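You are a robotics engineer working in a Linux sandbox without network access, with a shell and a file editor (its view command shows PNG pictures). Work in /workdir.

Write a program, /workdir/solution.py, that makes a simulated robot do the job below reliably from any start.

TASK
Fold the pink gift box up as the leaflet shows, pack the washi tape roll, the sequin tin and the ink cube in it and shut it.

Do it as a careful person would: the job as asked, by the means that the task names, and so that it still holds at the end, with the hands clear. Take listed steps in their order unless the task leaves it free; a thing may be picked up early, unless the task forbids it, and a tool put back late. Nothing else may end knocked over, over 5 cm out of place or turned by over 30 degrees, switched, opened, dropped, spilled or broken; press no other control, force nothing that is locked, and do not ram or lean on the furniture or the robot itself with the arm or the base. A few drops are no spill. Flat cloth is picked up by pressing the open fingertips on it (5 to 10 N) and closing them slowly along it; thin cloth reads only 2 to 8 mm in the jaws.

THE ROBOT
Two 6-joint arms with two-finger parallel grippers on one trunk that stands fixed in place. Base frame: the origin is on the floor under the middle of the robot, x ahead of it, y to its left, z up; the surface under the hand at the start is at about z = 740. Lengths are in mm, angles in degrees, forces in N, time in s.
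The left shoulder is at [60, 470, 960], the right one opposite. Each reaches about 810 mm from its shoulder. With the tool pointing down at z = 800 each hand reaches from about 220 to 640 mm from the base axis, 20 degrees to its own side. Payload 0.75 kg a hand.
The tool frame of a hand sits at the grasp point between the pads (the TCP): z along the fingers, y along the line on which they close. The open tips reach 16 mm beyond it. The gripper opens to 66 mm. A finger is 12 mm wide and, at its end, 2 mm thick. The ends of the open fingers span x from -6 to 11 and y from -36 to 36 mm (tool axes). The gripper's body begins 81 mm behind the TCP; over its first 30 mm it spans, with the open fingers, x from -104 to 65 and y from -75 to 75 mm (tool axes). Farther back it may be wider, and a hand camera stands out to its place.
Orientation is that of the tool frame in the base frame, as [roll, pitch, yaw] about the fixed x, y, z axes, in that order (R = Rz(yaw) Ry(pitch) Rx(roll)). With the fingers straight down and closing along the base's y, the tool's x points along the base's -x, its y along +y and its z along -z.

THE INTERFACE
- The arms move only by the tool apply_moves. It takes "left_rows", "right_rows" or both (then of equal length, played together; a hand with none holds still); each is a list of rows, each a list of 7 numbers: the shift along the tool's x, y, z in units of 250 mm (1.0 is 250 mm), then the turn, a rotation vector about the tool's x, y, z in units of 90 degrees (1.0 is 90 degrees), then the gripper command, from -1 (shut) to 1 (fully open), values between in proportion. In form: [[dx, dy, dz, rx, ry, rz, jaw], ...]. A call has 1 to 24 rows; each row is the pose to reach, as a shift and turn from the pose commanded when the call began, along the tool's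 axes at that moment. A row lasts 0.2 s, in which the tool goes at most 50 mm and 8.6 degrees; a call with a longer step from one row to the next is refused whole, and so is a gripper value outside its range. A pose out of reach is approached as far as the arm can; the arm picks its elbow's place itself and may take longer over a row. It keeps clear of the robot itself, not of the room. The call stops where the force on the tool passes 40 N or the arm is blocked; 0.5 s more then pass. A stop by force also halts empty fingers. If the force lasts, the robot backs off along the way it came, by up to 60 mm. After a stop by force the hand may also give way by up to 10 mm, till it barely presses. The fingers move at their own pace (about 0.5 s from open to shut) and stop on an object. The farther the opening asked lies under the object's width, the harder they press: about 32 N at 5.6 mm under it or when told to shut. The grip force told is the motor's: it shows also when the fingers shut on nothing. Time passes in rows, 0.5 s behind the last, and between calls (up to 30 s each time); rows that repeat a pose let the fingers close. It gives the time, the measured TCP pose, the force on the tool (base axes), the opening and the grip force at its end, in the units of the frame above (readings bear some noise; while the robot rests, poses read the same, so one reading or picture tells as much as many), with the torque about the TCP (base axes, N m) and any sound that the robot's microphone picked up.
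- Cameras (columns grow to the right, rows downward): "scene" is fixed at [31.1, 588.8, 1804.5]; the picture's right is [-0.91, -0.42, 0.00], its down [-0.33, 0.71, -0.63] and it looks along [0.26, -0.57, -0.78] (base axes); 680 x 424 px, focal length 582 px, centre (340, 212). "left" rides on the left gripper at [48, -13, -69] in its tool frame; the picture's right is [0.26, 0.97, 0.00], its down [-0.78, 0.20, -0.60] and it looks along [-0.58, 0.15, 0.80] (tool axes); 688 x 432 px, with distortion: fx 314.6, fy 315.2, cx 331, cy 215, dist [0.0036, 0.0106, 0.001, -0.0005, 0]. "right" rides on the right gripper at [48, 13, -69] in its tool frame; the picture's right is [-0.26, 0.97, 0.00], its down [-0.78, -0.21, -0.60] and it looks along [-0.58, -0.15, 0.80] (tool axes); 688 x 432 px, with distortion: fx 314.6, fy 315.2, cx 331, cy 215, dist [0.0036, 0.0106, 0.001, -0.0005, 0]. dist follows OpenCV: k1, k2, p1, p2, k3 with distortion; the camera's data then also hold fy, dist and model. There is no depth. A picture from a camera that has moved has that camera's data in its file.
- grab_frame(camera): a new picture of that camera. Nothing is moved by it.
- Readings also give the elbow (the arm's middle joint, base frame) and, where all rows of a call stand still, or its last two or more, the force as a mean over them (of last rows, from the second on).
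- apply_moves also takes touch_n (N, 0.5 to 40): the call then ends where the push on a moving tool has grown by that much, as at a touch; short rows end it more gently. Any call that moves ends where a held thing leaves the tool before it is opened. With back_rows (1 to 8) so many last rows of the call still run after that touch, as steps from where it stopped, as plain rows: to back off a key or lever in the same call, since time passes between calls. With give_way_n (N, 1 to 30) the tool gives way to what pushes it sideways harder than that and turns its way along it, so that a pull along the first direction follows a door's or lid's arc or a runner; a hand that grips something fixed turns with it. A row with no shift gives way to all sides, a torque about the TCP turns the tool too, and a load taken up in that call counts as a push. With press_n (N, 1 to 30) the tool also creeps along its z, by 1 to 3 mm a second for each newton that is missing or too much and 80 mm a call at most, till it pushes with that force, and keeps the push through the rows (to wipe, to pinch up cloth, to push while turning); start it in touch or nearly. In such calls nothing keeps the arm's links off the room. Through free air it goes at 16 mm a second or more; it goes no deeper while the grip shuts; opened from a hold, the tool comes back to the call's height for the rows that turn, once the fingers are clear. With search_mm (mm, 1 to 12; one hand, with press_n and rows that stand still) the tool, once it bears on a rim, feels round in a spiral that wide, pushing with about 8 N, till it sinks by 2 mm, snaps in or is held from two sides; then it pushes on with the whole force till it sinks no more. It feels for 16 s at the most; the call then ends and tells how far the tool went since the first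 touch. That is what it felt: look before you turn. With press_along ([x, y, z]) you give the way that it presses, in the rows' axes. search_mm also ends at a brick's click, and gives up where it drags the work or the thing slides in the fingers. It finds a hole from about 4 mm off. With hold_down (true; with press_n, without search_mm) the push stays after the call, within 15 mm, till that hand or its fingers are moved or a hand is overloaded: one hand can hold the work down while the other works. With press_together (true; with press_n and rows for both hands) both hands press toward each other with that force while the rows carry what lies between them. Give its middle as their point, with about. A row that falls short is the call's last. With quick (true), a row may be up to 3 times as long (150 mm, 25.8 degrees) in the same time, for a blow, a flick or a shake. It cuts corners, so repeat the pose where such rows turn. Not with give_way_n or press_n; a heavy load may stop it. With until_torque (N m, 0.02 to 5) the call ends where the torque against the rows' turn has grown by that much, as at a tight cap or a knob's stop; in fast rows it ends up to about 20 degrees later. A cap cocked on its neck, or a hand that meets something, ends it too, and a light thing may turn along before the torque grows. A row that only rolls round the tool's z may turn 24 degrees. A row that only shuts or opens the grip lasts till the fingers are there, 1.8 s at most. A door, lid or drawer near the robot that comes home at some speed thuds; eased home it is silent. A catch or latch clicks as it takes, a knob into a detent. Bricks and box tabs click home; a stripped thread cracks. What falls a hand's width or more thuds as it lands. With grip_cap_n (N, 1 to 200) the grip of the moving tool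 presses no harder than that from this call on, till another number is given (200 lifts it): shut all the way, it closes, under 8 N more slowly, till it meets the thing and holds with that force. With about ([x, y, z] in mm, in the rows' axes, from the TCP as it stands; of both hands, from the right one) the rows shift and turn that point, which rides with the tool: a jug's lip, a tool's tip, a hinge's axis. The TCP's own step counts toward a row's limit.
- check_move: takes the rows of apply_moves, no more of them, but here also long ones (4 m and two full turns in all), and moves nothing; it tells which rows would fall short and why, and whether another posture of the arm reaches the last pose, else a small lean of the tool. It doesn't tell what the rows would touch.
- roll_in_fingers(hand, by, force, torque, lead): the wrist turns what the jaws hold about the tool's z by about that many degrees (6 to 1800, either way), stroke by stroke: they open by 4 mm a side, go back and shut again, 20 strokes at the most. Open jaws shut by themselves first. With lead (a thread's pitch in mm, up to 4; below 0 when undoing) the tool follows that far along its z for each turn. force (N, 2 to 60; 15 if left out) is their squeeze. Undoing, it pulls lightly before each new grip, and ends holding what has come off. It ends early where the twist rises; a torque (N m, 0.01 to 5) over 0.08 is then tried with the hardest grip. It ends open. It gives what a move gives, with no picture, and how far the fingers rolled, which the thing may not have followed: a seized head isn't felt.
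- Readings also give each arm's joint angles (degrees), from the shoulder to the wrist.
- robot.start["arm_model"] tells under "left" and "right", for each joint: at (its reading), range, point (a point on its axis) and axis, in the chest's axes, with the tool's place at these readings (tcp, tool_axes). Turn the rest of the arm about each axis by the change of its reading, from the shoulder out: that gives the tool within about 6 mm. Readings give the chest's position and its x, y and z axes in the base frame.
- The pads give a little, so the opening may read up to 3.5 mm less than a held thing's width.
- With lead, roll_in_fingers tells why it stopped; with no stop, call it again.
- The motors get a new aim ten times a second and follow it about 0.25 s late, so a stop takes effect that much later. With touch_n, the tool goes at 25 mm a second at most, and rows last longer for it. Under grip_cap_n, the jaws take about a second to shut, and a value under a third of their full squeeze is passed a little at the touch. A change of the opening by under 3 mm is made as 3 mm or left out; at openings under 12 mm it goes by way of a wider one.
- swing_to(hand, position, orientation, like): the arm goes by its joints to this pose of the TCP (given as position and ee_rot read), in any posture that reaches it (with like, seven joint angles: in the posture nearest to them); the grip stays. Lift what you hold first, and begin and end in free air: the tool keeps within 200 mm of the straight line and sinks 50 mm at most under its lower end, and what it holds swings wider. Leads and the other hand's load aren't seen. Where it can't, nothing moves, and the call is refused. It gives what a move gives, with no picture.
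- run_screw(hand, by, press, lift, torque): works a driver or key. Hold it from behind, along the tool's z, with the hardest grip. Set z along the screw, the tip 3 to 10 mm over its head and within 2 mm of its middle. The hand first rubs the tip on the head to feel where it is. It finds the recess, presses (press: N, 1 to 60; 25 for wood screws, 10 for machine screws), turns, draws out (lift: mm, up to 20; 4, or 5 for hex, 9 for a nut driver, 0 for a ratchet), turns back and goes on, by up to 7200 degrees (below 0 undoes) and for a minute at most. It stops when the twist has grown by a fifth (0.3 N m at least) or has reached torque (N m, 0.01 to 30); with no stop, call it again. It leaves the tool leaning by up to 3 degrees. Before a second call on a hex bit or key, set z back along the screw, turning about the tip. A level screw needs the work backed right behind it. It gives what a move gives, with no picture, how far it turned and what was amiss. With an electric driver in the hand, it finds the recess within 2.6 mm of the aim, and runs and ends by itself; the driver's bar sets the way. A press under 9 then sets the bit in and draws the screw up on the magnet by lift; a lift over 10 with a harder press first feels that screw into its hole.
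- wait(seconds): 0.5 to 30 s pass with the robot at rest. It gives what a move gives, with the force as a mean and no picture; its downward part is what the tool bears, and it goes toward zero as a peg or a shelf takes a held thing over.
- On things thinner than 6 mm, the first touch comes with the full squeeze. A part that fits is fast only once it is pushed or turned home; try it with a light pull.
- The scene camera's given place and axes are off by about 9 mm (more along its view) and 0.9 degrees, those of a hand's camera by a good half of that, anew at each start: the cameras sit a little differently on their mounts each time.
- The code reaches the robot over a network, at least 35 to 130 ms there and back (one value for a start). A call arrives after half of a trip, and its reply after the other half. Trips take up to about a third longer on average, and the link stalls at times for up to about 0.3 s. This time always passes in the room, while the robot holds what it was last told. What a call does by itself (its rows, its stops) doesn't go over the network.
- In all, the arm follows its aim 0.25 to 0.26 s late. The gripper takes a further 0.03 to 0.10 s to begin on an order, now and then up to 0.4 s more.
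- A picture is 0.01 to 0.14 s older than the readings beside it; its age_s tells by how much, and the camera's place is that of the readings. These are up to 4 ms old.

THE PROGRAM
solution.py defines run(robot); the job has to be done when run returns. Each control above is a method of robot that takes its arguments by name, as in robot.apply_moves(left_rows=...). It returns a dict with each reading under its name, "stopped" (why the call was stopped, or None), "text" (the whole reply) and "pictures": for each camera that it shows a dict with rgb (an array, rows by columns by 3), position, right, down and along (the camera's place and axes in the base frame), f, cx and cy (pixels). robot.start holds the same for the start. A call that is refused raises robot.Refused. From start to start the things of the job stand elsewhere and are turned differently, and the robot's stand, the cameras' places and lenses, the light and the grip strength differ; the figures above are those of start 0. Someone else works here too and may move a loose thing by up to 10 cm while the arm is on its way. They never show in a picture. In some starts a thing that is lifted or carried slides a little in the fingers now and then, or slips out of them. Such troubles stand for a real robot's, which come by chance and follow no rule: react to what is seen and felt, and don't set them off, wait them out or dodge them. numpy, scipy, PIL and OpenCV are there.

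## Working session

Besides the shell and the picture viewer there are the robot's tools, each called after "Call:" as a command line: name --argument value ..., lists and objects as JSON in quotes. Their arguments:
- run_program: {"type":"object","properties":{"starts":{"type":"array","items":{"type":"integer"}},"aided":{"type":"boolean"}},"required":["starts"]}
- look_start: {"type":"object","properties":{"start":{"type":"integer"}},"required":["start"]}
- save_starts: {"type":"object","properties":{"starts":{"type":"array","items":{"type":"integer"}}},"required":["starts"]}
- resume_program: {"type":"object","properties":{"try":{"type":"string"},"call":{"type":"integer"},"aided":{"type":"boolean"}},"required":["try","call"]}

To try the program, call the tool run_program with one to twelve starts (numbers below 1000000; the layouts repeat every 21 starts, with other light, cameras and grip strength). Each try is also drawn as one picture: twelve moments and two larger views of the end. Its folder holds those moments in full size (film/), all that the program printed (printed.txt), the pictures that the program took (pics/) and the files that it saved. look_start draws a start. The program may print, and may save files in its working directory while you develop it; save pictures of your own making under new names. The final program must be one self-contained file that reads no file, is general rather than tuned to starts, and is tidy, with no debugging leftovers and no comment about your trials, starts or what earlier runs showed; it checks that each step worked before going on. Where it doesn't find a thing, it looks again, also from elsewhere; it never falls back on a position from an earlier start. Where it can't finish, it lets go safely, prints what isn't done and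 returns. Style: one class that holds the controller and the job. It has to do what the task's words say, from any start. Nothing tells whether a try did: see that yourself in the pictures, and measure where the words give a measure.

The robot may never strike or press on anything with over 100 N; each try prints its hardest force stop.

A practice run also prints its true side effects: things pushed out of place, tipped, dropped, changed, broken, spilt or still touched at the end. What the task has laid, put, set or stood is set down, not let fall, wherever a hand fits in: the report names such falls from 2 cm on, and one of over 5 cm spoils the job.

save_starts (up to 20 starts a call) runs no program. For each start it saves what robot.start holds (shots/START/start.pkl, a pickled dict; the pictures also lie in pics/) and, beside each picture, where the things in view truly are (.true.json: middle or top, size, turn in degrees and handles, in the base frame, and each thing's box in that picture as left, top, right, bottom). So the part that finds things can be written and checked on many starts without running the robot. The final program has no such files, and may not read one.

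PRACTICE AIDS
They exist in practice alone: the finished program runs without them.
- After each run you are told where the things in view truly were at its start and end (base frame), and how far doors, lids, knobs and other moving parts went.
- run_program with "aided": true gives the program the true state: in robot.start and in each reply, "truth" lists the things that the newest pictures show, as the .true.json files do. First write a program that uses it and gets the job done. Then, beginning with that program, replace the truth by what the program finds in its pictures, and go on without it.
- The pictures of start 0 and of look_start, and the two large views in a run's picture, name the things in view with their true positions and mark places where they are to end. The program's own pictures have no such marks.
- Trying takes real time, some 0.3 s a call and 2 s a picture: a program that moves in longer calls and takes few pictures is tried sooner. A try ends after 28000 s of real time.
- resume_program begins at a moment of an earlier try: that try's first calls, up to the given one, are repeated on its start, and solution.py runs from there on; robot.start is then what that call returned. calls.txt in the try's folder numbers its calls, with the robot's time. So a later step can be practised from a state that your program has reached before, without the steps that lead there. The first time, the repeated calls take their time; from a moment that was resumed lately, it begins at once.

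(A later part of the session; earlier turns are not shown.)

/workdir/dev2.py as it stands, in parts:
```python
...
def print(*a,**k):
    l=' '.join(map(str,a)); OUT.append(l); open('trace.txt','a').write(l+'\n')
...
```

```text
truly, parts that move: pink gift box right side turns from 90 (shut) to 0 (open) degrees: 0 at the start, 0 to 22.5 on the way, 8.3 at the end; pink gift box right back ear turns from 90 (shut) to 0 (open) degrees: 0 at the start, 0 to 0.3 on the way, 0.2 at the end; pink gift box right front ear turns from 90 (shut) to 0 (open) degrees: -0 at the start, -0 to -0 on the way, -0 at the end; pink gift box back wall turns from 90 (shut) to 0 (open) degrees: -0 at the start, -0 to 0.5 on the way, 0 at the end; pink gift box front wall turns from 90 (shut) to 0 (open) degrees: -0 at the start, -0 to 0.2 on the way, 0.1 at the end; pink gift box wall top turns from 90 (shut) to 0 (open) degrees: -0 at the start, -0 to -0 on the way, -0 at the end; pink gift box inner wall turns from 90 (shut) to 0 (open) degrees: 0 at the start, 0 to 0 on the way, -0 at the end; pink gift box right lid wing turns from 90 (shut) to 0 (open) degrees: 0 at the start, 0 to 0.4 on the way, 0.4 at the end
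real 460s cpu 23s ['#220 t332 near side (12, -1.2, 3): [413  42   5]  nS2(8)', '#241 t364 far side (8, -1.2, 3): [420  43   4]  fS6(5) nS1(8) nBE4(0)']

start 3: the program ran to its end; ended at 351 s after 235 calls; force stops 0; side effects: none; picture: runs/079_start3/film.png
truly, at the start (base frame, mm): pink gift box middle [416.0, 35.0, 741.0], turned 179.0 degrees; washi tape roll middle [380.0, -333.0, 750.0], turned -89.0 degrees; pink gift box inside top [416.0, 33.0, 743.0], turned 179.0 degrees; sequin tin middle [453.0, -317.0, 750.0], turned -84.0 degrees; ink cube middle [537.0, -336.0, 750.0], turned -82.0 degrees; pink gift box right side middle [312.0, 37.0, 741.0], turned to 0.0 degrees (shut 90.0, open 0.0); price board middle [409.0, -487.0, 777.0], turned -90.0 degrees; ball nut middle [329.0, -455.0, 752.0], turned -90.0 degrees; pink gift box right front ear middle [314.0, 134.0, 741.0], turned to -0.0 degrees (shut 90.0, open 0.0); pink gift box lid flap middle [411.0, -233.0, 741.0], turned to 0.0 degrees (shut 90.0, open 0.0); pink gift box front wall middle [418.0, 129.0, 741.0], turned to -0.0 degrees (shut 90.0, open 0.0); pink gift box right back ear middle [310.0, -57.0, 741.0], turned to 0.0 degrees (shut 90.0, open 0.0); header sign middle [489.0, -487.0, 779.0], turned -90.0 degrees; pink gift box wall top middle [419.0, 155.0, 741.0], turned to -0.0 degrees (shut 90.0, open 0.0); pink gift box back wall middle [414.0, -59.0, 741.0], turned to -0.0 degrees (shut 90.0, open 0.0); stand post middle [574.0, -452.0, 835.0], turned -90.0 degrees
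truly, at the end (base frame, mm): pink gift box middle [401.0, 52.0, 742.0], turned -175.0 degrees; washi tape roll middle [380.0, -333.0, 750.0], turned -89.0 degrees; pink gift box inside top [401.0, 50.0, 743.0], turned -175.0 degrees; sequin tin middle [453.0, -317.0, 750.0], turned -84.0 degrees; ink cube middle [537.0, -336.0, 750.0], turned -82.0 degrees; pink gift box lid middle [418.0, -131.0, 741.0], turned to 0.0 degrees (shut 90.0, open 0.0); pink gift box back wall middle [409.0, -42.0, 742.0], turned to -0.0 degrees (shut 90.0, open 0.0); pink gift box right front ear middle [288.0, 139.0, 744.0], turned to 0.0 degrees (shut 90.0, open 0.0); pink gift box wall top middle [390.0, 171.0, 742.0], turned to -0.0 degrees (shut 90.0, open 0.0); pink gift box inner wall middle [387.0, 197.0, 742.0], turned to -0.0 degrees (shut 90.0, open 0.0); pink gift box front wall middle [392.0, 146.0, 742.0], turned to 0.1 degrees (shut 90.0, open 0.0); pink gift box left lid wing middle [511.0, -125.0, 742.0], turned to 0.2 degrees (shut 90.0, open 0.0); pink gift box left back ear middle [513.0, -32.0, 744.0], turned to 0.3 degrees (shut 90.0, open 0.0); pink gift box right lid wing middle [324.0, -142.0, 742.0], turned to 0.3 degrees (shut 90.0, open 0.0); pink gift box right back ear middle [306.0, -51.0, 744.0], turned to 0.2 degrees (shut 90.0, open 0.0); pink gift box lid flap middle [425.0, -215.0, 742.0], turned to 0.1 degrees (shut 90.0, open 0.0)
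truly, parts that move: pink gift box right side turns from 90 (shut) to 0 (open) degrees: 0 at the start, 0 to 20.7 on the way, 7 at the end; pink gift box right front ear turns from 90 (shut) to 0 (open) degrees: -0 at the start, -0 to -0 on the way, 0 at the end; pink gift box lid flap turns from 90 (shut) to 0 (open) degrees: 0 at the start, 0 to 0.2 on the way, 0.1 at the end; pink gift box front wall turns from 90 (shut) to 0 (open) degrees: -0 at the start, -0 to 0.4 on the way, 0.1 at the end; pink gift box right back ear turns from 90 (shut) to 0 (open) degrees: 0 at the start, 0 to 0.3 on the way, 0.2 at the end; pink gift box wall top turns from 90 (shut) to 0 (open) degrees: -0 at the start, -0 to -0 on the way, -0 at the end; pink gift box back wall turns from 90 (shut) to 0 (open) degrees: -0 at the start, -0 to 0.1 on the way, -0 at the end; pink gift box right lid wing turns from 90 (shut) to 0 (open) degrees: 0 at the start, 0 to 0.3 on the way, 0.3 at the end
real 448s cpu 23s ['#220 t328 near side (8, -1.2, 3): [408  45   4]  nS7(7)', '#235 t351 far side (5, 0.0, 1): [406  48   5]  fS7(7)']

start 4: the program ran to its end; ended at 376 s after 233 calls; force stops 0; side effects: none; picture: runs/079_start4/film.png
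truly, at the start (base frame, mm): pink gift box middle [366.0, 27.0, 741.0], turned -166.0 degrees; washi tape roll middle [313.0, -355.0, 750.0], turned -76.0 degrees; pink gift box inside top [366.0, 26.0, 743.0], turned -166.0 degrees; sequin tin middle [474.0, -352.0, 750.0], turned -81.0 degrees; ink cube middle [545.0, -274.0, 750.0], turned -59.0 degrees; pink gift box right side middle [265.0, 3.0, 741.0], turned to 0.0 degrees (shut 90.0, open 0.0); pink gift box right back ear middle [287.0, -88.0, 741.0], turned to 0.0 degrees (shut 90.0, open 0.0); pink gift box back wall middle [388.0, -64.0, 741.0], turned to -0.0 degrees (shut 90.0, open 0.0); pink gift box right front ear middle [242.0, 97.0, 741.0], turned to -0.0 degrees (shut 90.0, open 0.0); pink gift box front wall middle [344.0, 119.0, 741.0], turned to -0.0 degrees (shut 90.0, open 0.0); pink gift box wall top middle [338.0, 144.0, 741.0], turned to -0.0 degrees (shut 90.0, open 0.0); pink gift box right lid wing middle [318.0, -176.0, 741.0], turned to 0.0 degrees (shut 90.0, open 0.0); pink gift box inner wall middle [332.0, 169.0, 741.0], turned to 0.0 degrees (shut 90.0, open 0.0); pink gift box left side middle [467.0, 52.0, 741.0], turned to 0.0 degrees (shut 90.0, open 0.0); pink gift box lid middle [409.0, -151.0, 741.0], turned to -0.0 degrees (shut 90.0, open 0.0); pink gift box left back ear middle [489.0, -39.0, 741.0], turned to 0.0 degrees (shut 90.0, open 0.0)
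truly, at the end (base frame, mm): pink gift box middle [421.0, 40.0, 741.0], turned -178.0 degrees; washi tape roll middle [313.0, -355.0, 750.0], turned -76.0 degrees; pink gift box inside top [421.0, 38.0, 743.0], turned -178.0 degrees; sequin tin middle [474.0, -352.0, 750.0], turned -81.0 degrees; ink cube middle [545.0, -274.0, 750.0], turned -59.0 degrees; pink gift box right front ear middle [314.0, 134.0, 743.0], turned to 0.7 degrees (shut 90.0, open 0.0); pink gift box wall top middle [418.0, 160.0, 742.0], turned to -0.0 degrees (shut 90.0, open 0.0); pink gift box inner wall middle [417.0, 185.0, 742.0], turned to -0.0 degrees (shut 90.0, open 0.0); pink gift box front wall middle [418.0, 134.0, 742.0], turned to 0.1 degrees (shut 90.0, open 0.0); pink gift box right side middle [317.0, 37.0, 743.0], turned to 2.8 degrees (shut 90.0, open 0.0); pink gift box left front ear middle [522.0, 139.0, 743.0], turned to 0.8 degrees (shut 90.0, open 0.0); pink gift box lid middle [426.0, -143.0, 742.0], turned to -0.0 degrees (shut 90.0, open 0.0); pink gift box left side middle [525.0, 43.0, 743.0], turned to 3.9 degrees (shut 90.0, open 0.0); pink gift box right back ear middle [320.0, -57.0, 743.0], turned to 0.1 degrees (shut 90.0, open 0.0); pink gift box back wall middle [424.0, -54.0, 742.0], turned to 0.0 degrees (shut 90.0, open 0.0); pink gift box left lid wing middle [520.0, -144.0, 742.0], turned to 0.5 degrees (shut 90.0, open 0.0)
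truly, parts that move: pink gift box right side turns from 90 (shut) to 0 (open) degrees: 0 at the start, -0.3 to 16 on the way, 2.8 at the end; pink gift box right back ear turns from 90 (shut) to 0 (open) degrees: 0 at the start, 0 to 0.1 on the way, 0.1 at the end; pink gift box back wall turns from 90 (shut) to 0 (open) degrees: -0 at the start, -0.1 to 0.2 on the way, 0 at the end; pink gift box right front ear turns from 90 (shut) to 0 (open) degrees: -0 at the start, -0 to 1.7 on the way, 0.7 at the end; pink gift box front wall turns from 90 (shut) to 0 (open) degrees: -0 at the start, -0 to 0.7 on the way, 0.1 at the end; pink gift box wall top turns from 90 (shut) to 0 (open) degrees: -0 at the start, -0 to -0 on the way, -0 at the end; pink gift box right lid wing turns from 90 (shut) to 0 (open) degrees: 0 at the start, 0 to 0.3 on the way, 0.3 at the end; pink gift box inner wall turns from 90 (shut) to 0 (open) degrees: 0 at the start, 0 to 0 on the way, -0 at the end
real 476s cpu 24s ['#212 t343 near side (12, 0.0, 1): [414  44   3]  nS0(3)', '#233 t375 far side (5, -1.2, 3): [422  46   2]  fS3(4)']

start 5: the program ran to its end; ended at 407 s after 268 calls; force stops 0; side effects: none; picture: runs/079_start5/film.png
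truly, at the start (base frame, mm): pink gift box middle [474.0, 34.0, 741.0], turned 155.0 degrees; washi tape roll middle [469.0, -280.0, 750.0], turned -101.0 degrees; pink gift box inside top [473.0, 33.0, 743.0], turned 155.0 degrees; sequin tin middle [380.0, -301.0, 750.0], turned -111.0 degrees; ink cube middle [592.0, -332.0, 750.0], turned -100.0 degrees; pink gift box right back ear middle [340.0, -6.0, 741.0], turned to 0.0 degrees (shut 90.0, open 0.0); pink gift box right lid wing middle [309.0, -94.0, 741.0], turned to 0.0 degrees (shut 90.0, open 0.0); pink gift box right side middle [379.0, 79.0, 741.0], turned to 0.0 degrees (shut 90.0, open 0.0); pink gift box back wall middle [433.0, -51.0, 741.0], turned to -0.0 degrees (shut 90.0, open 0.0); pink gift box lid middle [395.0, -132.0, 741.0], turned to 0.0 degrees (shut 90.0, open 0.0); pink gift box lid flap middle [359.0, -208.0, 741.0], turned to 0.0 degrees (shut 90.0, open 0.0); ball nut middle [379.0, -505.0, 752.0], turned -90.0 degrees; pink gift box right front ear middle [421.0, 166.0, 741.0], turned to -0.0 degrees (shut 90.0, open 0.0); pink gift box left lid wing middle [479.0, -174.0, 741.0], turned to 0.0 degrees (shut 90.0, open 0.0); pink gift box left back ear middle [527.0, -95.0, 741.0], turned to 0.0 degrees (shut 90.0, open 0.0); pink gift box front wall middle [514.0, 119.0, 741.0], turned to -0.0 degrees (shut 90.0, open 0.0)
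truly, at the end (base frame, mm): pink gift box middle [420.0, 53.0, 742.0], turned -175.0 degrees; washi tape roll middle [469.0, -280.0, 750.0], turned -101.0 degrees; pink gift box inside top [420.0, 51.0, 743.0], turned -175.0 degrees; sequin tin middle [380.0, -301.0, 750.0], turned -111.0 degrees; ink cube middle [592.0, -332.0, 750.0], turned -100.0 degrees; pink gift box right front ear middle [309.0, 141.0, 745.0], turned to -0.0 degrees (shut 90.0, open 0.0); pink gift box right back ear middle [324.0, -48.0, 745.0], turned to 0.2 degrees (shut 90.0, open 0.0); pink gift box wall top middle [411.0, 173.0, 742.0], turned to -0.0 degrees (shut 90.0, open 0.0); pink gift box inner wall middle [409.0, 198.0, 742.0], turned to -0.0 degrees (shut 90.0, open 0.0); pink gift box front wall middle [413.0, 147.0, 742.0], turned to 0.1 degrees (shut 90.0, open 0.0); pink gift box back wall middle [428.0, -41.0, 742.0], turned to 0.0 degrees (shut 90.0, open 0.0); pink gift box lid middle [435.0, -130.0, 742.0], turned to -0.0 degrees (shut 90.0, open 0.0); pink gift box right side middle [317.0, 45.0, 745.0], turned to 8.2 degrees (shut 90.0, open 0.0); pink gift box left front ear middle [516.0, 158.0, 744.0], turned to 0.2 degrees (shut 90.0, open 0.0); pink gift box lid flap middle [441.0, -214.0, 742.0], turned to 0.3 degrees (shut 90.0, open 0.0); pink gift box left back ear middle [531.0, -32.0, 744.0], turned to 0.4 degrees (shut 90.0, open 0.0)
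truly, parts that move: pink gift box right back ear turns from 90 (shut) to 0 (open) degrees: 0 at the start, 0 to 0.2 on the way, 0.2 at the end; pink gift box right lid wing turns from 90 (shut) to 0 (open) degrees: 0 at the start, 0 to 0.5 on the way, 0.5 at the end; pink gift box right side turns from 90 (shut) to 0 (open) degrees: 0 at the start, 0 to 23.2 on the way, 8.2 at the end; pink gift box back wall turns from 90 (shut) to 0 (open) degrees: -0 at the start, -0 to 0.2 on the way, 0 at the end; pink gift box lid turns from 90 (shut) to 0 (open) degrees: 0 at the start, 0 to 0 on the way, -0 at the end; pink gift box lid flap turns from 90 (shut) to 0 (open) degrees: 0 at the start, 0 to 0.3 on the way, 0.3 at the end; pink gift box right front ear turns from 90 (shut) to 0 (open) degrees: -0 at the start, -0 to -0 on the way, -0 at the end; pink gift box left lid wing turns from 90 (shut) to 0 (open) degrees: 0 at the start, 0 to 0.2 on the way, 0.2 at the end
real 515s cpu 25s ['#249 t380 near side (12, 0.0, 3): [427  48   3]  nS14(8)', '#268 t407 far side (8, -1.2, 1): [425  49   4]  fS6(5)']

start 6: the program ran to its end; ended at 368 s after 242 calls; force stops 0; side effects: none; picture: runs/079_start6/film.png
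truly, at the start (base frame, mm): pink gift box middle [429.0, 17.0, 741.0], turned 173.0 degrees; washi tape roll middle [342.0, -314.0, 750.0], turned -99.0 degrees; pink gift box inside top [429.0, 15.0, 743.0], turned 173.0 degrees; sequin tin middle [467.0, -339.0, 750.0], turned -68.0 degrees; ink cube middle [536.0, -327.0, 750.0], turned -99.0 degrees; pink gift box right side middle [326.0, 30.0, 741.0], turned to 0.0 degrees (shut 90.0, open 0.0); pink gift box right front ear middle [338.0, 126.0, 741.0], turned to -0.0 degrees (shut 90.0, open 0.0); pink gift box right back ear middle [314.0, -62.0, 741.0], turned to 0.0 degrees (shut 90.0, open 0.0); pink gift box front wall middle [441.0, 111.0, 741.0], turned to -0.0 degrees (shut 90.0, open 0.0); pink gift box back wall middle [417.0, -76.0, 741.0], turned to -0.0 degrees (shut 90.0, open 0.0); pink gift box wall top middle [444.0, 136.0, 741.0], turned to -0.0 degrees (shut 90.0, open 0.0); price board middle [409.0, -487.0, 777.0], turned -90.0 degrees; pink gift box inner wall middle [448.0, 161.0, 741.0], turned to 0.0 degrees (shut 90.0, open 0.0); ball nut middle [329.0, -455.0, 752.0], turned -90.0 degrees; pink gift box left side middle [532.0, 4.0, 741.0], turned to 0.0 degrees (shut 90.0, open 0.0); header sign middle [489.0, -487.0, 779.0], turned -90.0 degrees
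truly, at the end (base frame, mm): pink gift box middle [426.0, 47.0, 741.0], turned -176.0 degrees; washi tape roll middle [342.0, -314.0, 750.0], turned -99.0 degrees; pink gift box inside top [426.0, 46.0, 743.0], turned -176.0 degrees; sequin tin middle [467.0, -339.0, 750.0], turned -68.0 degrees; ink cube middle [536.0, -327.0, 750.0], turned -99.0 degrees; pink gift box back wall middle [432.0, -47.0, 742.0], turned to 0.0 degrees (shut 90.0, open 0.0); pink gift box lid middle [439.0, -136.0, 742.0], turned to -0.0 degrees (shut 90.0, open 0.0); pink gift box right front ear middle [315.0, 136.0, 744.0], turned to 0.0 degrees (shut 90.0, open 0.0); pink gift box wall top middle [417.0, 167.0, 742.0], turned to -0.0 degrees (shut 90.0, open 0.0); pink gift box inner wall middle [415.0, 193.0, 742.0], turned to -0.0 degrees (shut 90.0, open 0.0); pink gift box front wall middle [419.0, 141.0, 742.0], turned to 0.0 degrees (shut 90.0, open 0.0); pink gift box left lid wing middle [532.0, -132.0, 742.0], turned to 0.3 degrees (shut 90.0, open 0.0); pink gift box left back ear middle [536.0, -39.0, 743.0], turned to 0.3 degrees (shut 90.0, open 0.0); pink gift box right lid wing middle [345.0, -145.0, 742.0], turned to 0.5 degrees (shut 90.0, open 0.0); pink gift box right back ear middle [329.0, -53.0, 744.0], turned to 0.1 degrees (shut 90.0, open 0.0); pink gift box lid flap middle [445.0, -220.0, 742.0], turned to 0.3 degrees (shut 90.0, open 0.0)
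truly, parts that move: pink gift box right side turns from 90 (shut) to 0 (open) degrees: 0 at the start, 0 to 20.2 on the way, 6.7 at the end; pink gift box right front ear turns from 90 (shut) to 0 (open) degrees: -0 at the start, -0 to -0 on the way, 0 at the end; pink gift box right back ear turns from 90 (shut) to 0 (open) degrees: 0 at the start, 0 to 0.1 on the way, 0.1 at the end; pink gift box front wall turns from 90 (shut) to 0 (open) degrees: -0 at the start, -0 to 0.2 on the way, 0 at the end; pink gift box back wall turns from 90 (shut) to 0 (open) degrees: -0 at the start, -0 to 0.5 on the way, 0 at the end; pink gift box wall top turns from 90 (shut) to 0 (open) degrees: -0 at the start, -0 to -0 on the way, -0 at the end; pink gift box inner wall turns from 90 (shut) to 0 (open) degrees: 0 at the start, 0 to 0 on the way, -0 at the end; pink gift box left side turns from 90 (shut) to 0 (open) degrees: 0 at the start, 0 to 18.8 on the way, 4.7 at the end
real 463s cpu 24s ['#225 t342 near side (5, -1.2, 3): [422  43   2]  IN6(-0) nS7(7) nBE-5(0)', '#242 t368 far side (5, -1.2, 3): [421  45   3]  IN6(-0) fS5(5) nBE-5(0)']

start 7: the program ran to its end; ended at 409 s after 264 calls; force stops 0; side effects: none; picture: runs/079_start7/film.png
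truly, at the start (base frame, mm): pink gift box middle [470.0, 31.0, 741.0], turned 162.0 degrees; washi tape roll middle [372.0, -304.0, 750.0], turned -100.0 degrees; pink gift box inside top [470.0, 29.0, 743.0], turned 162.0 degrees; sequin tin middle [507.0, -318.0, 750.0], turned -42.0 degrees; ink cube middle [581.0, -301.0, 750.0], turned -112.0 degrees; ball nut middle [379.0, -505.0, 752.0], turned -90.0 degrees; price board middle [459.0, -537.0, 777.0], turned -90.0 degrees; pink gift box lid flap middle [387.0, -224.0, 741.0], turned to 0.0 degrees (shut 90.0, open 0.0); pink gift box right side middle [371.0, 63.0, 741.0], turned to 0.0 degrees (shut 90.0, open 0.0); pink gift box right back ear middle [342.0, -26.0, 741.0], turned to 0.0 degrees (shut 90.0, open 0.0); pink gift box right front ear middle [402.0, 155.0, 741.0], turned to -0.0 degrees (shut 90.0, open 0.0); header sign middle [539.0, -537.0, 779.0], turned -90.0 degrees; ball nut middle [379.0, -569.0, 752.0], turned -90.0 degrees; pink gift box back wall middle [441.0, -59.0, 741.0], turned to -0.0 degrees (shut 90.0, open 0.0); stand post middle [624.0, -502.0, 835.0], turned -90.0 degrees; pink gift box front wall middle [500.0, 120.0, 741.0], turned to -0.0 degrees (shut 90.0, open 0.0)
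truly, at the end (base frame, mm): pink gift box middle [423.0, 53.0, 742.0], turned -173.0 degrees; washi tape roll middle [372.0, -304.0, 750.0], turned -100.0 degrees; pink gift box inside top [424.0, 52.0, 743.0], turned -173.0 degrees; sequin tin middle [507.0, -318.0, 750.0], turned -42.0 degrees; ink cube middle [581.0, -301.0, 750.0], turned -112.0 degrees; pink gift box right front ear middle [308.0, 136.0, 742.0], turned to 0.3 degrees (shut 90.0, open 0.0); pink gift box wall top middle [408.0, 173.0, 742.0], turned to -0.0 degrees (shut 90.0, open 0.0); pink gift box inner wall middle [405.0, 198.0, 742.0], turned to -0.0 degrees (shut 90.0, open 0.0); pink gift box front wall middle [412.0, 147.0, 742.0], turned to 0.1 degrees (shut 90.0, open 0.0); pink gift box right side middle [320.0, 40.0, 742.0], turned to 0.3 degrees (shut 90.0, open 0.0); pink gift box left front ear middle [514.0, 162.0, 743.0], turned to 0.6 degrees (shut 90.0, open 0.0); pink gift box left side middle [527.0, 67.0, 743.0], turned to 3.6 degrees (shut 90.0, open 0.0); pink gift box right back ear middle [332.0, -53.0, 742.0], turned to 0.8 degrees (shut 90.0, open 0.0); pink gift box right lid wing middle [354.0, -143.0, 742.0], turned to 0.3 degrees (shut 90.0, open 0.0); pink gift box back wall middle [435.0, -40.0, 742.0], turned to 0.0 degrees (shut 90.0, open 0.0); pink gift box lid middle [446.0, -128.0, 742.0], turned to -0.0 degrees (shut 90.0, open 0.0)
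truly, parts that move: pink gift box lid flap turns from 90 (shut) to 0 (open) degrees: 0 at the start, 0 to 0.3 on the way, 0.2 at the end; pink gift box right side turns from 90 (shut) to 0 (open) degrees: 0 at the start, 0 to 0.7 on the way, 0.3 at the end; pink gift box right back ear turns from 90 (shut) to 0 (open) degrees: 0 at the start, 0 to 0.8 on the way, 0.8 at the end; pink gift box right front ear turns from 90 (shut) to 0 (open) degrees: -0 at the start, -0 to 0.3 on the way, 0.3 at the end; pink gift box back wall turns from 90 (shut) to 0 (open) degrees: -0 at the start, -0 to -0 on the way, 0 at the end; pink gift box front wall turns from 90 (shut) to 0 (open) degrees: -0 at the start, -0 to 0.3 on the way, 0.1 at the end; pink gift box lid turns from 90 (shut) to 0 (open) degrees: 0 at the start, 0 to 0.1 on the way, -0 at the end; pink gift box right lid wing turns from 90 (shut) to 0 (open) degrees: 0 at the start, 0 to 0.3 on the way, 0.3 at the end
real 523s cpu 26s ['#245 t382 near side (8, -1.2, 1): [416  51   7]  nS0(0)', '#264 t409 far side (5, -1.2, 1): [423  51   7]  fS4(4)']

start 8: the program ran to its end; ended at 416 s after 262 calls; force stops 0; side effects: none; picture: runs/079_start8/film.png
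truly, at the start (base frame, mm): pink gift box middle [443.0, 19.0, 741.0], turned -167.0 degrees; washi tape roll middle [314.0, -280.0, 750.0], turned -108.0 degrees; pink gift box inside top [443.0, 18.0, 743.0], turned -167.0 degrees; sequin tin middle [443.0, -335.0, 750.0], turned -52.0 degrees; ink cube middle [506.0, -331.0, 750.0], turned -88.0 degrees; pink gift box right side middle [341.0, -4.0, 741.0], turned to 0.0 degrees (shut 90.0, open 0.0); pink gift box right front ear middle [319.0, 90.0, 741.0], turned to -0.0 degrees (shut 90.0, open 0.0); pink gift box front wall middle [421.0, 111.0, 741.0], turned to -0.0 degrees (shut 90.0, open 0.0); pink gift box right back ear middle [363.0, -96.0, 741.0], turned to 0.0 degrees (shut 90.0, open 0.0); pink gift box wall top middle [415.0, 136.0, 741.0], turned to -0.0 degrees (shut 90.0, open 0.0); pink gift box inner wall middle [410.0, 161.0, 741.0], turned to 0.0 degrees (shut 90.0, open 0.0); pink gift box back wall middle [464.0, -73.0, 741.0], turned to -0.0 degrees (shut 90.0, open 0.0); ball nut middle [329.0, -455.0, 752.0], turned -90.0 degrees; price board middle [409.0, -487.0, 777.0], turned -90.0 degrees; pink gift box left side middle [544.0, 43.0, 741.0], turned to 0.0 degrees (shut 90.0, open 0.0); pink gift box left front ear middle [522.0, 137.0, 741.0], turned to -0.0 degrees (shut 90.0, open 0.0)
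truly, at the end (base frame, mm): pink gift box middle [422.0, 46.0, 742.0], turned -174.0 degrees; pink gift box inside top [423.0, 44.0, 743.0], turned -174.0 degrees; ink cube middle [506.0, -331.0, 750.0], turned -88.0 degrees; pink gift box lid middle [442.0, -137.0, 741.0], turned to 0.0 degrees (shut 90.0, open 0.0); pink gift box back wall middle [432.0, -48.0, 742.0], turned to -0.0 degrees (shut 90.0, open 0.0); pink gift box right front ear middle [309.0, 131.0, 742.0], turned to 0.6 degrees (shut 90.0, open 0.0); pink gift box wall top middle [410.0, 165.0, 742.0], turned to -0.0 degrees (shut 90.0, open 0.0); pink gift box inner wall middle [407.0, 191.0, 742.0], turned to -0.0 degrees (shut 90.0, open 0.0); pink gift box front wall middle [412.0, 139.0, 742.0], turned to 0.1 degrees (shut 90.0, open 0.0); pink gift box right lid wing middle [348.0, -149.0, 742.0], turned to 0.4 degrees (shut 90.0, open 0.0); pink gift box left lid wing middle [535.0, -130.0, 742.0], turned to 0.7 degrees (shut 90.0, open 0.0); pink gift box right back ear middle [329.0, -58.0, 742.0], turned to 0.7 degrees (shut 90.0, open 0.0); pink gift box left back ear middle [535.0, -37.0, 744.0], turned to 0.4 degrees (shut 90.0, open 0.0); pink gift box lid flap middle [450.0, -221.0, 742.0], turned to 0.3 degrees (shut 90.0, open 0.0); pink gift box right side middle [319.0, 35.0, 742.0], turned to 0.1 degrees (shut 90.0, open 0.0); pink gift box left side middle [526.0, 57.0, 743.0], turned to 4.9 degrees (shut 90.0, open 0.0)
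truly, parts that move: pink gift box right side turns from 90 (shut) to 0 (open) degrees: 0 at the start, 0 to 0.4 on the way, 0.1 at the end; pink gift box right front ear turns from 90 (shut) to 0 (open) degrees: -0 at the start, -0 to 0.6 on the way, 0.6 at the end; pink gift box front wall turns from 90 (shut) to 0 (open) degrees: -0 at the start, -0 to 0.7 on the way, 0.1 at the end; pink gift box right back ear turns from 90 (shut) to 0 (open) degrees: 0 at the start, 0 to 0.8 on the way, 0.7 at the end; pink gift box wall top turns from 90 (shut) to 0 (open) degrees: -0 at the start, -0 to -0 on the way, -0 at the end; pink gift box inner wall turns from 90 (shut) to 0 (open) degrees: 0 at the start, 0 to 0 on the way, -0 at the end; pink gift box back wall turns from 90 (shut) to 0 (open) degrees: -0 at the start, -0 to 0.2 on the way, -0 at the end; pink gift box left side turns from 90 (shut) to 0 (open) degrees: 0 at the start, 0 to 19.5 on the way, 4.9 at the end
real 526s cpu 26s ['#243 t389 bring (from 223): [411  46   7] ', '#262 t415 far side (8, -1.2, 1): [418  47   6]  fS5(5)']

start 9: the program ran to its end; ended at 377 s after 244 calls; force stops 0; side effects: none; picture: runs/079_start9/film.png
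truly, at the start (base frame, mm): pink gift box middle [429.0, 49.0, 741.0], turned -168.0 degrees; pink gift box inside top [430.0, 48.0, 743.0], turned -168.0 degrees; sequin tin middle [471.0, -330.0, 750.0], turned -90.0 degrees; ink cube middle [547.0, -297.0, 750.0], turned -112.0 degrees; stand post middle [574.0, -452.0, 835.0], turned -90.0 degrees; header sign middle [489.0, -487.0, 779.0], turned -90.0 degrees; stand post middle [574.0, -522.0, 835.0], turned -90.0 degrees; price board middle [409.0, -487.0, 777.0], turned -90.0 degrees; pink gift box lid flap middle [484.0, -213.0, 741.0], turned to 0.0 degrees (shut 90.0, open 0.0); parts holder middle [492.0, -487.0, 752.0], turned -90.0 degrees; pink gift box right side middle [327.0, 28.0, 741.0], turned to 0.0 degrees (shut 90.0, open 0.0); pink gift box right front ear middle [308.0, 123.0, 741.0], turned to -0.0 degrees (shut 90.0, open 0.0); pink gift box lid middle [467.0, -130.0, 741.0], turned to 0.0 degrees (shut 90.0, open 0.0); pink gift box right lid wing middle [375.0, -152.0, 741.0], turned to 0.0 degrees (shut 90.0, open 0.0); pink gift box right back ear middle [347.0, -63.0, 741.0], turned to 0.0 degrees (shut 90.0, open 0.0); pink gift box left lid wing middle [559.0, -114.0, 741.0], turned to 0.0 degrees (shut 90.0, open 0.0)
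truly, at the end (base frame, mm): pink gift box middle [428.0, 48.0, 741.0], turned -174.0 degrees; washi tape roll middle [365.0, -335.0, 750.0], turned -63.0 degrees; pink gift box inside top [428.0, 46.0, 743.0], turned -174.0 degrees; sequin tin middle [471.0, -330.0, 750.0], turned -90.0 degrees; ink cube middle [547.0, -297.0, 750.0], turned -112.0 degrees; pink gift box right front ear middle [315.0, 134.0, 744.0], turned to 0.0 degrees (shut 90.0, open 0.0); pink gift box right back ear middle [334.0, -56.0, 744.0], turned to 0.2 degrees (shut 90.0, open 0.0); pink gift box wall top middle [416.0, 168.0, 742.0], turned to -0.0 degrees (shut 90.0, open 0.0); pink gift box front wall middle [419.0, 142.0, 742.0], turned to 0.0 degrees (shut 90.0, open 0.0); pink gift box inner wall middle [413.0, 193.0, 742.0], turned to -0.0 degrees (shut 90.0, open 0.0); pink gift box right lid wing middle [354.0, -147.0, 742.0], turned to 0.4 degrees (shut 90.0, open 0.0); pink gift box back wall middle [438.0, -46.0, 741.0], turned to 0.0 degrees (shut 90.0, open 0.0); pink gift box lid middle [447.0, -134.0, 741.0], turned to -0.0 degrees (shut 90.0, open 0.0); pink gift box right side middle [325.0, 38.0, 744.0], turned to 6.5 degrees (shut 90.0, open 0.0); pink gift box lid flap middle [455.0, -218.0, 742.0], turned to 0.3 degrees (shut 90.0, open 0.0); pink gift box left front ear middle [522.0, 155.0, 743.0], turned to 0.1 degrees (shut 90.0, open 0.0)
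truly, parts that move: pink gift box lid flap turns from 90 (shut) to 0 (open) degrees: 0 at the start, 0 to 0.3 on the way, 0.3 at the end; pink gift box right side turns from 90 (shut) to 0 (open) degrees: 0 at the start, 0 to 19.9 on the way, 6.5 at the end; pink gift box right front ear turns from 90 (shut) to 0 (open) degrees: -0 at the start, -0 to -0 on the way, 0 at the end; pink gift box lid turns from 90 (shut) to 0 (open) degrees: 0 at the start, -0.1 to 0 on the way, -0 at the end; pink gift box right lid wing turns from 90 (shut) to 0 (open) degrees: 0 at the start, 0 to 0.4 on the way, 0.4 at the end; pink gift box right back ear turns from 90 (shut) to 0 (open) degrees: 0 at the start, 0 to 0.3 on the way, 0.2 at the end; pink gift box left lid wing turns from 90 (shut) to 0 (open) degrees: 0 at the start, 0 to 0.4 on the way, 0.3 at the end; pink gift box front wall turns from 90 (shut) to 0 (open) degrees: -0 at the start, -0 to 0.2 on the way, 0 at the end
real 489s cpu 24s ['#225 t349 near side (8, -1.2, 3): [420  48   6]  nS15(6)', '#244 t377 far side (8, 0.0, 3): [424  51   6]  fS5(2) nS14(6)']

start 10: the program ran to its end; ended at 338 s after 231 calls; force stops 0; side effects: none; picture: runs/079_start10/film.png
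truly, at the start (base frame, mm): pink gift box middle [421.0, 36.0, 741.0], turned -169.0 degrees; washi tape roll middle [388.0, -304.0, 750.0], turned -110.0 degrees; pink gift box inside top [421.0, 34.0, 743.0], turned -169.0 degrees; sequin tin middle [517.0, -320.0, 750.0], turned -84.0 degrees; ink cube middle [588.0, -326.0, 750.0], turned -109.0 degrees; ball nut middle [379.0, -405.0, 752.0], turned -90.0 degrees; pink gift box right lid wing middle [365.0, -165.0, 741.0], turned to 0.0 degrees (shut 90.0, open 0.0); pink gift box right side middle [319.0, 16.0, 741.0], turned to 0.0 degrees (shut 90.0, open 0.0); pink gift box right front ear middle [300.0, 111.0, 741.0], turned to -0.0 degrees (shut 90.0, open 0.0); pink gift box lid flap middle [473.0, -226.0, 741.0], turned to 0.0 degrees (shut 90.0, open 0.0); price board middle [459.0, -437.0, 777.0], turned -90.0 degrees; pink gift box front wall middle [402.0, 129.0, 741.0], turned to -0.0 degrees (shut 90.0, open 0.0); pink gift box wall top middle [397.0, 154.0, 741.0], turned to -0.0 degrees (shut 90.0, open 0.0); pink gift box right back ear middle [337.0, -76.0, 741.0], turned to 0.0 degrees (shut 90.0, open 0.0); pink gift box lid middle [457.0, -144.0, 741.0], turned to -0.0 degrees (shut 90.0, open 0.0); pink gift box inner wall middle [392.0, 179.0, 741.0], turned to 0.0 degrees (shut 90.0, open 0.0)
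truly, at the end (base frame, mm): pink gift box middle [413.0, 53.0, 742.0], turned -174.0 degrees; washi tape roll middle [388.0, -304.0, 750.0], turned -110.0 degrees; pink gift box inside top [414.0, 51.0, 743.0], turned -174.0 degrees; sequin tin middle [517.0, -320.0, 750.0], turned -84.0 degrees; ink cube middle [588.0, -326.0, 750.0], turned -109.0 degrees; pink gift box right front ear middle [300.0, 138.0, 745.0], turned to 0.2 degrees (shut 90.0, open 0.0); pink gift box right back ear middle [321.0, -51.0, 745.0], turned to 0.2 degrees (shut 90.0, open 0.0); pink gift box wall top middle [400.0, 172.0, 742.0], turned to -0.0 degrees (shut 90.0, open 0.0); pink gift box inner wall middle [397.0, 198.0, 742.0], turned to -0.0 degrees (shut 90.0, open 0.0); pink gift box front wall middle [403.0, 147.0, 742.0], turned to 0.2 degrees (shut 90.0, open 0.0); pink gift box right lid wing middle [340.0, -142.0, 742.0], turned to 0.3 degrees (shut 90.0, open 0.0); pink gift box back wall middle [424.0, -41.0, 742.0], turned to -0.0 degrees (shut 90.0, open 0.0); pink gift box lid middle [433.0, -129.0, 741.0], turned to 0.0 degrees (shut 90.0, open 0.0); pink gift box right side middle [310.0, 42.0, 745.0], turned to 8.6 degrees (shut 90.0, open 0.0); pink gift box left front ear middle [506.0, 161.0, 744.0], turned to 0.2 degrees (shut 90.0, open 0.0); pink gift box lid flap middle [443.0, -213.0, 742.0], turned to 0.3 degrees (shut 90.0, open 0.0)
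truly, parts that move: pink gift box right lid wing turns from 90 (shut) to 0 (open) degrees: 0 at the start, 0 to 0.3 on the way, 0.3 at the end; pink gift box right side turns from 90 (shut) to 0 (open) degrees: 0 at the start, -0.1 to 23.2 on the way, 8.6 at the end; pink gift box right front ear turns from 90 (shut) to 0 (open) degrees: -0 at the start, -0 to 0.2 on the way, 0.2 at the end; pink gift box lid flap turns from 90 (shut) to 0 (open) degrees: 0 at the start, 0 to 0.3 on the way, 0.3 at the end; pink gift box front wall turns from 90 (shut) to 0 (open) degrees: -0 at the start, -0 to 0.4 on the way, 0.2 at the end; pink gift box wall top turns from 90 (shut) to 0 (open) degrees: -0 at the start, -0 to -0 on the way, -0 at the end; pink gift box right back ear turns from 90 (shut) to 0 (open) degrees: 0 at the start, 0 to 0.3 on the way, 0.2 at the end; pink gift box lid turns from 90 (shut) to 0 (open) degrees: -0 at the start, -0.1 to 0.2 on the way, 0 at the end
real 439s cpu 23s ['#210 t308 near side (8, 0.0, 1): [421  48   5]  nS0(9)', '#231 t337 far side (8, -1.2, 3): [420  49   6]  fS6(5) nS0(9)']

start 11: the program ran to its end; ended at 355 s after 233 calls; force stops 0; side effects: none; picture: runs/079_start11/film.png
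truly, at the start (base frame, mm): pink gift box middle [479.0, 24.0, 741.0], turned 177.0 degrees; washi tape roll middle [385.0, -322.0, 750.0], turned -61.0 degrees; pink gift box inside top [479.0, 23.0, 743.0], turned 177.0 degrees; sequin tin middle [479.0, -322.0, 750.0], turned -64.0 degrees; ink cube middle [561.0, -334.0, 750.0], turned -99.0 degrees; pink gift box right side middle [375.0, 30.0, 741.0], turned to 0.0 degrees (shut 90.0, open 0.0); stand post middle [574.0, -452.0, 835.0], turned -90.0 degrees; pink gift box right back ear middle [370.0, -64.0, 741.0], turned to 0.0 degrees (shut 90.0, open 0.0); pink gift box right front ear middle [380.0, 126.0, 741.0], turned to -0.0 degrees (shut 90.0, open 0.0); header sign middle [489.0, -487.0, 779.0], turned -90.0 degrees; price board middle [409.0, -487.0, 777.0], turned -90.0 degrees; stand post middle [574.0, -522.0, 835.0], turned -90.0 degrees; pink gift box back wall middle [474.0, -70.0, 741.0], turned to -0.0 degrees (shut 90.0, open 0.0); pink gift box front wall middle [484.0, 119.0, 741.0], turned to -0.0 degrees (shut 90.0, open 0.0); pink gift box wall top middle [485.0, 144.0, 741.0], turned to -0.0 degrees (shut 90.0, open 0.0); parts holder middle [492.0, -487.0, 752.0], turned -90.0 degrees
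truly, at the end (base frame, mm): pink gift box middle [424.0, 50.0, 742.0], turned -178.0 degrees; washi tape roll middle [385.0, -322.0, 750.0], turned -61.0 degrees; pink gift box inside top [424.0, 48.0, 743.0], turned -178.0 degrees; sequin tin middle [479.0, -322.0, 750.0], turned -64.0 degrees; ink cube middle [561.0, -334.0, 750.0], turned -99.0 degrees; pink gift box right front ear middle [316.0, 142.0, 744.0], turned to 0.0 degrees (shut 90.0, open 0.0); pink gift box wall top middle [419.0, 170.0, 742.0], turned to -0.0 degrees (shut 90.0, open 0.0); pink gift box inner wall middle [418.0, 195.0, 742.0], turned to -0.0 degrees (shut 90.0, open 0.0); pink gift box front wall middle [420.0, 144.0, 742.0], turned to 0.1 degrees (shut 90.0, open 0.0); pink gift box right side middle [320.0, 45.0, 745.0], turned to 7.6 degrees (shut 90.0, open 0.0); pink gift box left front ear middle [524.0, 151.0, 744.0], turned to 0.7 degrees (shut 90.0, open 0.0); pink gift box left side middle [528.0, 54.0, 743.0], turned to 4.8 degrees (shut 90.0, open 0.0); pink gift box right lid wing middle [338.0, -140.0, 742.0], turned to 0.3 degrees (shut 90.0, open 0.0); pink gift box right back ear middle [324.0, -48.0, 745.0], turned to 0.6 degrees (shut 90.0, open 0.0); pink gift box back wall middle [428.0, -45.0, 742.0], turned to -0.0 degrees (shut 90.0, open 0.0); pink gift box lid middle [431.0, -134.0, 741.0], turned to 0.0 degrees (shut 90.0, open 0.0)
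truly, parts that move: pink gift box right side turns from 90 (shut) to 0 (open) degrees: 0 at the start, 0 to 20.9 on the way, 7.6 at the end; pink gift box right back ear turns from 90 (shut) to 0 (open) degrees: 0 at the start, 0 to 0.6 on the way, 0.6 at the end; pink gift box right front ear turns from 90 (shut) to 0 (open) degrees: -0 at the start, -0 to -0 on the way, 0 at the end; pink gift box back wall turns from 90 (shut) to 0 (open) degrees: -0 at the start, -0 to 0.1 on the way, -0 at the end; pink gift box front wall turns from 90 (shut) to 0 (open) degrees: -0 at the start, -0 to 0.6 on the way, 0.1 at the end; pink gift box wall top turns from 90 (shut) to 0 (open) degrees: -0 at the start, -0 to -0 on the way, -0 at the end; pink gift box right lid wing turns from 90 (shut) to 0 (open) degrees: 0 at the start, 0 to 0.3 on the way, 0.3 at the end; pink gift box lid flap turns from 90 (shut) to 0 (open) degrees: 0 at the start, 0 to 0.3 on the way, 0.3 at the end
real 469s cpu 24s ['#214 t327 near side (5, -1.2, 1): [422  53   2]  IN4(-0) nS10(8)', '#233 t354 far side (5, -1.2, 1): [422  54   3]  fS4(5)']
```

```bash
cd /workdir && cat > an6.py <<'E'
import json,glob,sys,collections
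R=[]
for s in range(21):
    for f in glob.glob(f'runs/{sys.argv[1]}_start{s}/trials.jsonl'):
        for l in open(f): R.append(dict(json.loads(l),s=s))
for side in ('near side','far side'):
    print(side)
    for s in sorted({r['s'] for r in R}):
        print(' ',s,' '.join(f"{'OK' if r['ok'] else '--'}({r['squeeze']},{r['bias']:.0f},{r['parts']}|{r['close']['true']:.0f})" for r in R if r['s']==s and r['name']==side))
    for k in('squeeze','bias','parts'):
        c=collections.defaultdict(list)
        for r in R:
            if r['name']==side and (r['close']['true'] or 0)<2: c[r[k]].append(r['ok'])
        print('  ',k,{v:f'{sum(x)}/{len(x)}' for v,x in sorted(c.items())})
for r in R:
    if r['name']=='near side' and r is [x for x in R if x['s']==r['s']][0]:
        print(r['s'],r['ok'],r['box'],*[f"{t}: op{r[t]['op']} g{r[t]['grip']:.0f} F{r[t]['F'][1:]} M{r[t]['M'][0]} A{r[t]['A'][1:]} B{r[t]['B'][1:]}" for t in('press','close')])
E
python an6.py 079; grep -h "bring (" runs/079_start*/trace.txt | head -30; grep -h -A0 "bring:" runs/079_start7/trace.txt | head -36 | cut -c1-90; grep -B6 Trying runs/079_start1/trace.txt | cut -c1-150
```

```text
near side
  0 OK(8,0,1|0) OK(5,0,1|3) OK(8,0,1|5) OK(12,-1,3|6) OK(8,0,1|5)
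  1 --(8,0,1|0) --(5,-1,3|1) OK(5,-1,3|0) OK(8,0,1|2) OK(12,-1,3|2)
  2 OK(8,0,1|0) OK(8,0,3|4) OK(8,-1,3|4) OK(5,0,1|6) OK(12,-1,3|8)
  3 OK(8,0,1|0) OK(12,-1,3|2) OK(5,0,3|2) OK(5,-1,3|3) OK(8,-1,3|5)
  4 --(8,0,1|-0) --(5,-1,3|0) OK(12,-1,1|0) OK(12,0,1|1) OK(12,0,1|0)
  5 OK(8,0,1|0) OK(12,-1,3|2) OK(5,-1,1|5) OK(8,0,3|5) OK(12,0,3|7)
  6 OK(8,0,1|0) OK(12,0,3|3) OK(8,-1,3|3) OK(8,-1,3|6) OK(5,-1,3|7)
  7 OK(8,0,1|0) --(5,-1,3|0) OK(8,-1,1|0) --(5,0,1|0) --(8,-1,1|0)
  8 OK(8,0,1|0) --(5,0,1|0) --(5,-1,3|0) OK(8,0,1|0) --(8,-1,1|0)
  9 OK(8,0,1|0) OK(5,0,3|2) OK(8,-1,1|1) OK(5,0,3|3) OK(8,-1,3|5)
  10 OK(8,0,1|0) OK(8,0,1|0) OK(12,-1,3|2) OK(8,-1,1|5) OK(8,0,1|8)
  11 --(8,0,1|0) --(5,-1,3|0) OK(8,0,1|1) OK(8,0,1|4) OK(5,-1,1|6)
   squeeze {5: '2/9', 8: '14/19', 12: '5/5'}
   bias {-1.2: '6/13', 0: '15/20'}
   parts {1: '17/24', 3: '4/9'}
far side
  0 OK(8,0,1|0) OK(8,-1,3|0) OK(12,0,3|0) OK(8,0,1|1) OK(8,-1,3|2)
  1 OK(8,0,1|0) OK(12,-1,3|0) OK(5,-1,3|1) --(8,-1,3|1) OK(12,0,3|3)
  2 OK(8,0,1|0) OK(8,0,3|2) OK(5,0,3|3) OK(8,0,1|4) OK(8,-1,3|5)
  3 OK(8,0,1|0) OK(12,0,3|2) OK(8,0,3|2) OK(5,0,3|4) OK(5,0,1|5)
  4 OK(8,0,1|0) OK(5,0,3|0) OK(12,0,1|1) OK(12,-1,3|2) OK(5,-1,3|3)
  5 OK(8,0,1|0) OK(5,0,1|2) OK(8,-1,3|2) OK(12,0,3|3) OK(8,-1,1|4)
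  6 OK(8,0,1|0) OK(12,-1,3|0) OK(12,-1,1|2) OK(5,-1,1|3) OK(5,-1,3|4)
  7 OK(8,0,1|0) OK(8,-1,3|1) OK(12,-1,1|2) OK(5,0,1|2) OK(5,-1,1|3)
  8 OK(8,0,1|0) OK(8,0,3|1) OK(5,-1,3|2) OK(12,-1,1|3) OK(8,-1,1|4)
  9 OK(8,0,1|0) OK(12,-1,1|1) OK(12,-1,3|1) OK(8,0,1|1) OK(8,0,3|2)
  10 OK(8,0,1|1) OK(8,0,3|2) OK(8,0,1|2) OK(12,-1,1|4) OK(8,-1,3|4)
  11 OK(8,0,1|0) OK(12,0,1|1) OK(12,0,3|2) OK(8,0,3|3) OK(5,-1,1|4)
   squeeze {5: '3/3', 8: '21/22', 12: '10/10'}
   bias {-1.2: '9/10', 0: '25/25'}
   parts {1: '19/19', 3: '15/16'}
0 True [414.6, 47.4, 3.6] press: op56.2 g0 F[-0.8, 15.8] M-0.39 A[-7.0, 1.8] B[49.1, -0.8] close: op52.8 g5 F[1.5, 16.4] M-0.54 A[-6.1, 1.8] B[46.7, -0.6]
1 False [409.1, 33.9, 8.7] press: op55.6 g0 F[1.3, 20.0] M-0.62 A[-5.8, 2.7] B[49.7, 0.0] close: op49.8 g9 F[0.6, 20.5] M-0.36 A[-5.1, 2.5] B[44.7, -0.0]
2 True [419.8, 45.9, 3.2] press: op55.8 g0 F[3.4, 21.5] M-0.64 A[-6.8, 4.3] B[49.0, 1.8] close: op51.1 g7 F[3.6, 23.1] M-0.71 A[-6.8, 4.1] B[44.2, 1.8]
3 True [416.6, 46.8, 4.2] press: op55.4 g0 F[1.1, 19.0] M0.15 A[-6.2, 3.1] B[49.2, 0.3] close: op50.4 g8 F[2.5, 17.7] M-0.6 A[-3.8, 2.8] B[46.6, 0.5]
4 False [408.1, 44.9, 7.4] press: op55.4 g0 F[-1.9, 18.2] M0.28 A[-8.9, 5.1] B[46.4, 2.7] close: op37.8 g1 F[2.4, 26.8] M0.74 A[8.0, 3.4] B[45.8, 2.2]
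5 True [433.5, 48.5, -1.5] press: op56.1 g0 F[3.8, 22.5] M-0.22 A[-4.5, 3.1] B[51.6, 0.5] close: op49.1 g9 F[4.5, 20.3] M-0.61 A[-3.6, 3.1] B[45.4, 0.6]
6 True [416.0, 46.5, 3.5] press: op56.0 g0 F[3.0, 19.8] M-0.49 A[-6.6, 3.3] B[49.3, 0.7] close: op50.7 g8 F[3.5, 19.5] M-0.55 A[-6.4, 3.3] B[44.2, 0.9]
7 True [453.1, 45.8, -6.7] press: op55.3 g0 F[-2.3, 14.0] M-0.01 A[-6.5, 3.1] B[48.7, 0.3] close: op51.1 g7 F[1.4, 17.2] M-0.32 A[-4.2, 2.8] B[46.8, 0.3]
8 True [421.0, 34.2, 9.1] press: op55.8 g0 F[3.4, 22.7] M-0.51 A[-6.6, 2.9] B[49.1, 0.7] close: op50.7 g6 F[1.1, 23.4] M-0.15 A[-6.2, 3.0] B[44.4, 0.8]
9 True [414.5, 47.4, 6.7] press: op55.6 g0 F[2.3, 21.1] M-0.08 A[-6.7, 3.4] B[48.9, 1.0] close: op53.6 g6 F[2.6, 25.6] M-0.05 A[-5.0, 3.4] B[48.6, 1.0]
10 True [413.8, 41.1, 6.6] press: op56.3 g0 F[2.0, 16.4] M-0.67 A[-6.0, 2.1] B[50.2, -1.2] close: op50.3 g7 F[1.3, 19.3] M-0.57 A[-5.6, 2.2] B[44.6, -0.5]
11 False [424.9, 48.2, 2.6] press: op55.9 g0 F[1.0, 23.3] M-0.12 A[-5.9, 3.1] B[49.9, 0.6] close: op55.4 g6 F[2.7, 23.2] M-0.25 A[-5.6, 3.1] B[49.8, 0.7]
#46 t94 bring (from 28): [415  47   4] 
#215 t340 bring (from 200): [423  50   2] 
#45 t90 bring (from 28): [409  34   9] 
#73 t138 bring (from 59): [408  43   6] 
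#222 t350 bring (from 211): [412  48   8] 
#44 t88 bring (from 28): [414  41   7] 
#49 t94 bring (from 28): [425  48   3] 
#41 t87 bring (from 28): [420  46   3] 
#40 t86 bring (from 28): [417  47   4] 
#44 t95 bring (from 28): [408  45   7] 
#45 t90 bring (from 28): [433  49  -2] 
#80 t145 bring (from 64): [423  51   2] 
#171 t276 bring (from 157): [419  50   4] 
#42 t86 bring (from 28): [416  47   3] 
#130 t216 bring (from 118): [421  47   3] 
#55 t105 bring (from 28): [453  46  -7] 
#87 t156 bring (from 74): [430  48   0] 
#118 t210 bring (from 106): [424  47   2] 
#44 t88 bring (from 28): [421  34   9] 
#73 t135 bring (from 62): [412  45   7] 
#156 t259 bring (from 144): [409  47   7] 
#243 t389 bring (from 223): [411  46   7] 
#41 t87 bring (from 28): [414  47   7] 
#124 t213 bring (from 113): [412  48   6] 
  #31 bring:1070 l [-2, 3, 13] F [-7, 3, 2] op 0.0 24
  #31 bring:1070 r [1, -193, 10] F [-2, -4, 3] op 0.0 24
  #32 bring:1071 l [0, 4, 2] F [-14, 8, 20] op 0.0 24
  #32 bring:1071 r [-1, -194, 3] F [-6, -13, 19] op 0.0 24
  #33 bring:1080 l [-13, 11, 3] F [12, -4, 12] op 0.0 24
  #33 bring:1080 r [2, -190, 4] F [-7, -5, 12] op 0.0 25
  #34 bring:1080 l [-10, 11, 3] F [12, -2, 12] op 0.0 24
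  #34 bring:1080 r [4, -190, 3] F [-7, -6, 14] op 0.0 24
  #35 bring:1080 l [-10, 11, 3] F [11, -1, 12] op 0.0 24
  #35 bring:1080 r [4, -191, 4] F [-8, -6, 15] op 0.0 24
  #36 bring:1080 l [-11, 10, 3] F [10, -3, 12] op 0.0 24
  #36 bring:1080 r [2, -194, 3] F [-9, -6, 17] op 0.0 24
  #37 bring:1080 l [-9, 9, 3] F [11, -2, 13] op 0.0 24
  #37 bring:1080 r [0, -196, 3] F [-8, -5, 16] op 0.0 24
  #38 bring:1080 l [-4, 7, 3] F [10, 0, 12] op 0.0 24
  #38 bring:1080 r [-1, -197, 3] F [-7, -2, 17] op 0.0 24
  #39 bring:1080 l [-1, 3, 3] F [2, 12, 18] op 0.0 24
  #39 bring:1080 r [0, -200, 3] F [-6, 0, 15] op 0.0 24
  #40 bring:1080 l [0, 6, 3] F [6, 9, 17] op 0.0 24
  #40 bring:1080 r [-1, -197, 3] F [2, 3, 14] op 0.0 24
  #41 bring:1080 l [0, 6, 3] F [5, 12, 18] op 0.0 24
  #41 bring:1080 r [-1, -196, 3] F [-1, 3, 17] op 0.0 24
  #42 bring:1080 l [0, 6, 3] F [5, 12, 18] op 0.0 24
  #42 bring:1080 r [-1, -196, 3] F [-1, 1, 19] op 0.0 24
  #43 bring:1080 l [-9, -1, 3] F [6, 5, 14] op 0.0 25
  #43 bring:1080 r [-1, -196, 3] F [-3, 0, 19] op 0.0 24
  #44 bring:1080 l [16, 9, 3] F [-4, -3, 11] op 0.0 24
  #44 bring:1080 r [0, -193, 3] F [1, 2, 17] op 0.0 24
  #45 bring:1080 l [-11, 10, 3] F [11, 1, 12] op 0.0 24
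  #45 bring:1080 r [-1, -197, 4] F [-2, 1, 16] op 0.0 24
  #46 bring:1080 l [-1, -11, 3] F [0, 5, 7] op 0.0 24
  #46 bring:1080 r [0, -200, 3] F [-7, -2, 19] op 0.0 24
  #47 bring:1080 l [-6, 14, 3] F [2, -14, 15] op 0.0 24
  #47 bring:1080 r [-1, -189, 3] F [1, -1, 16] op 0.0 24
  #48 bring:1080 l [13, -2, 3] F [-7, 6, 9] op 0.0 24
  #48 bring:1080 r [0, -197, 3] F [-2, -1, 19] op 0.0 24
```

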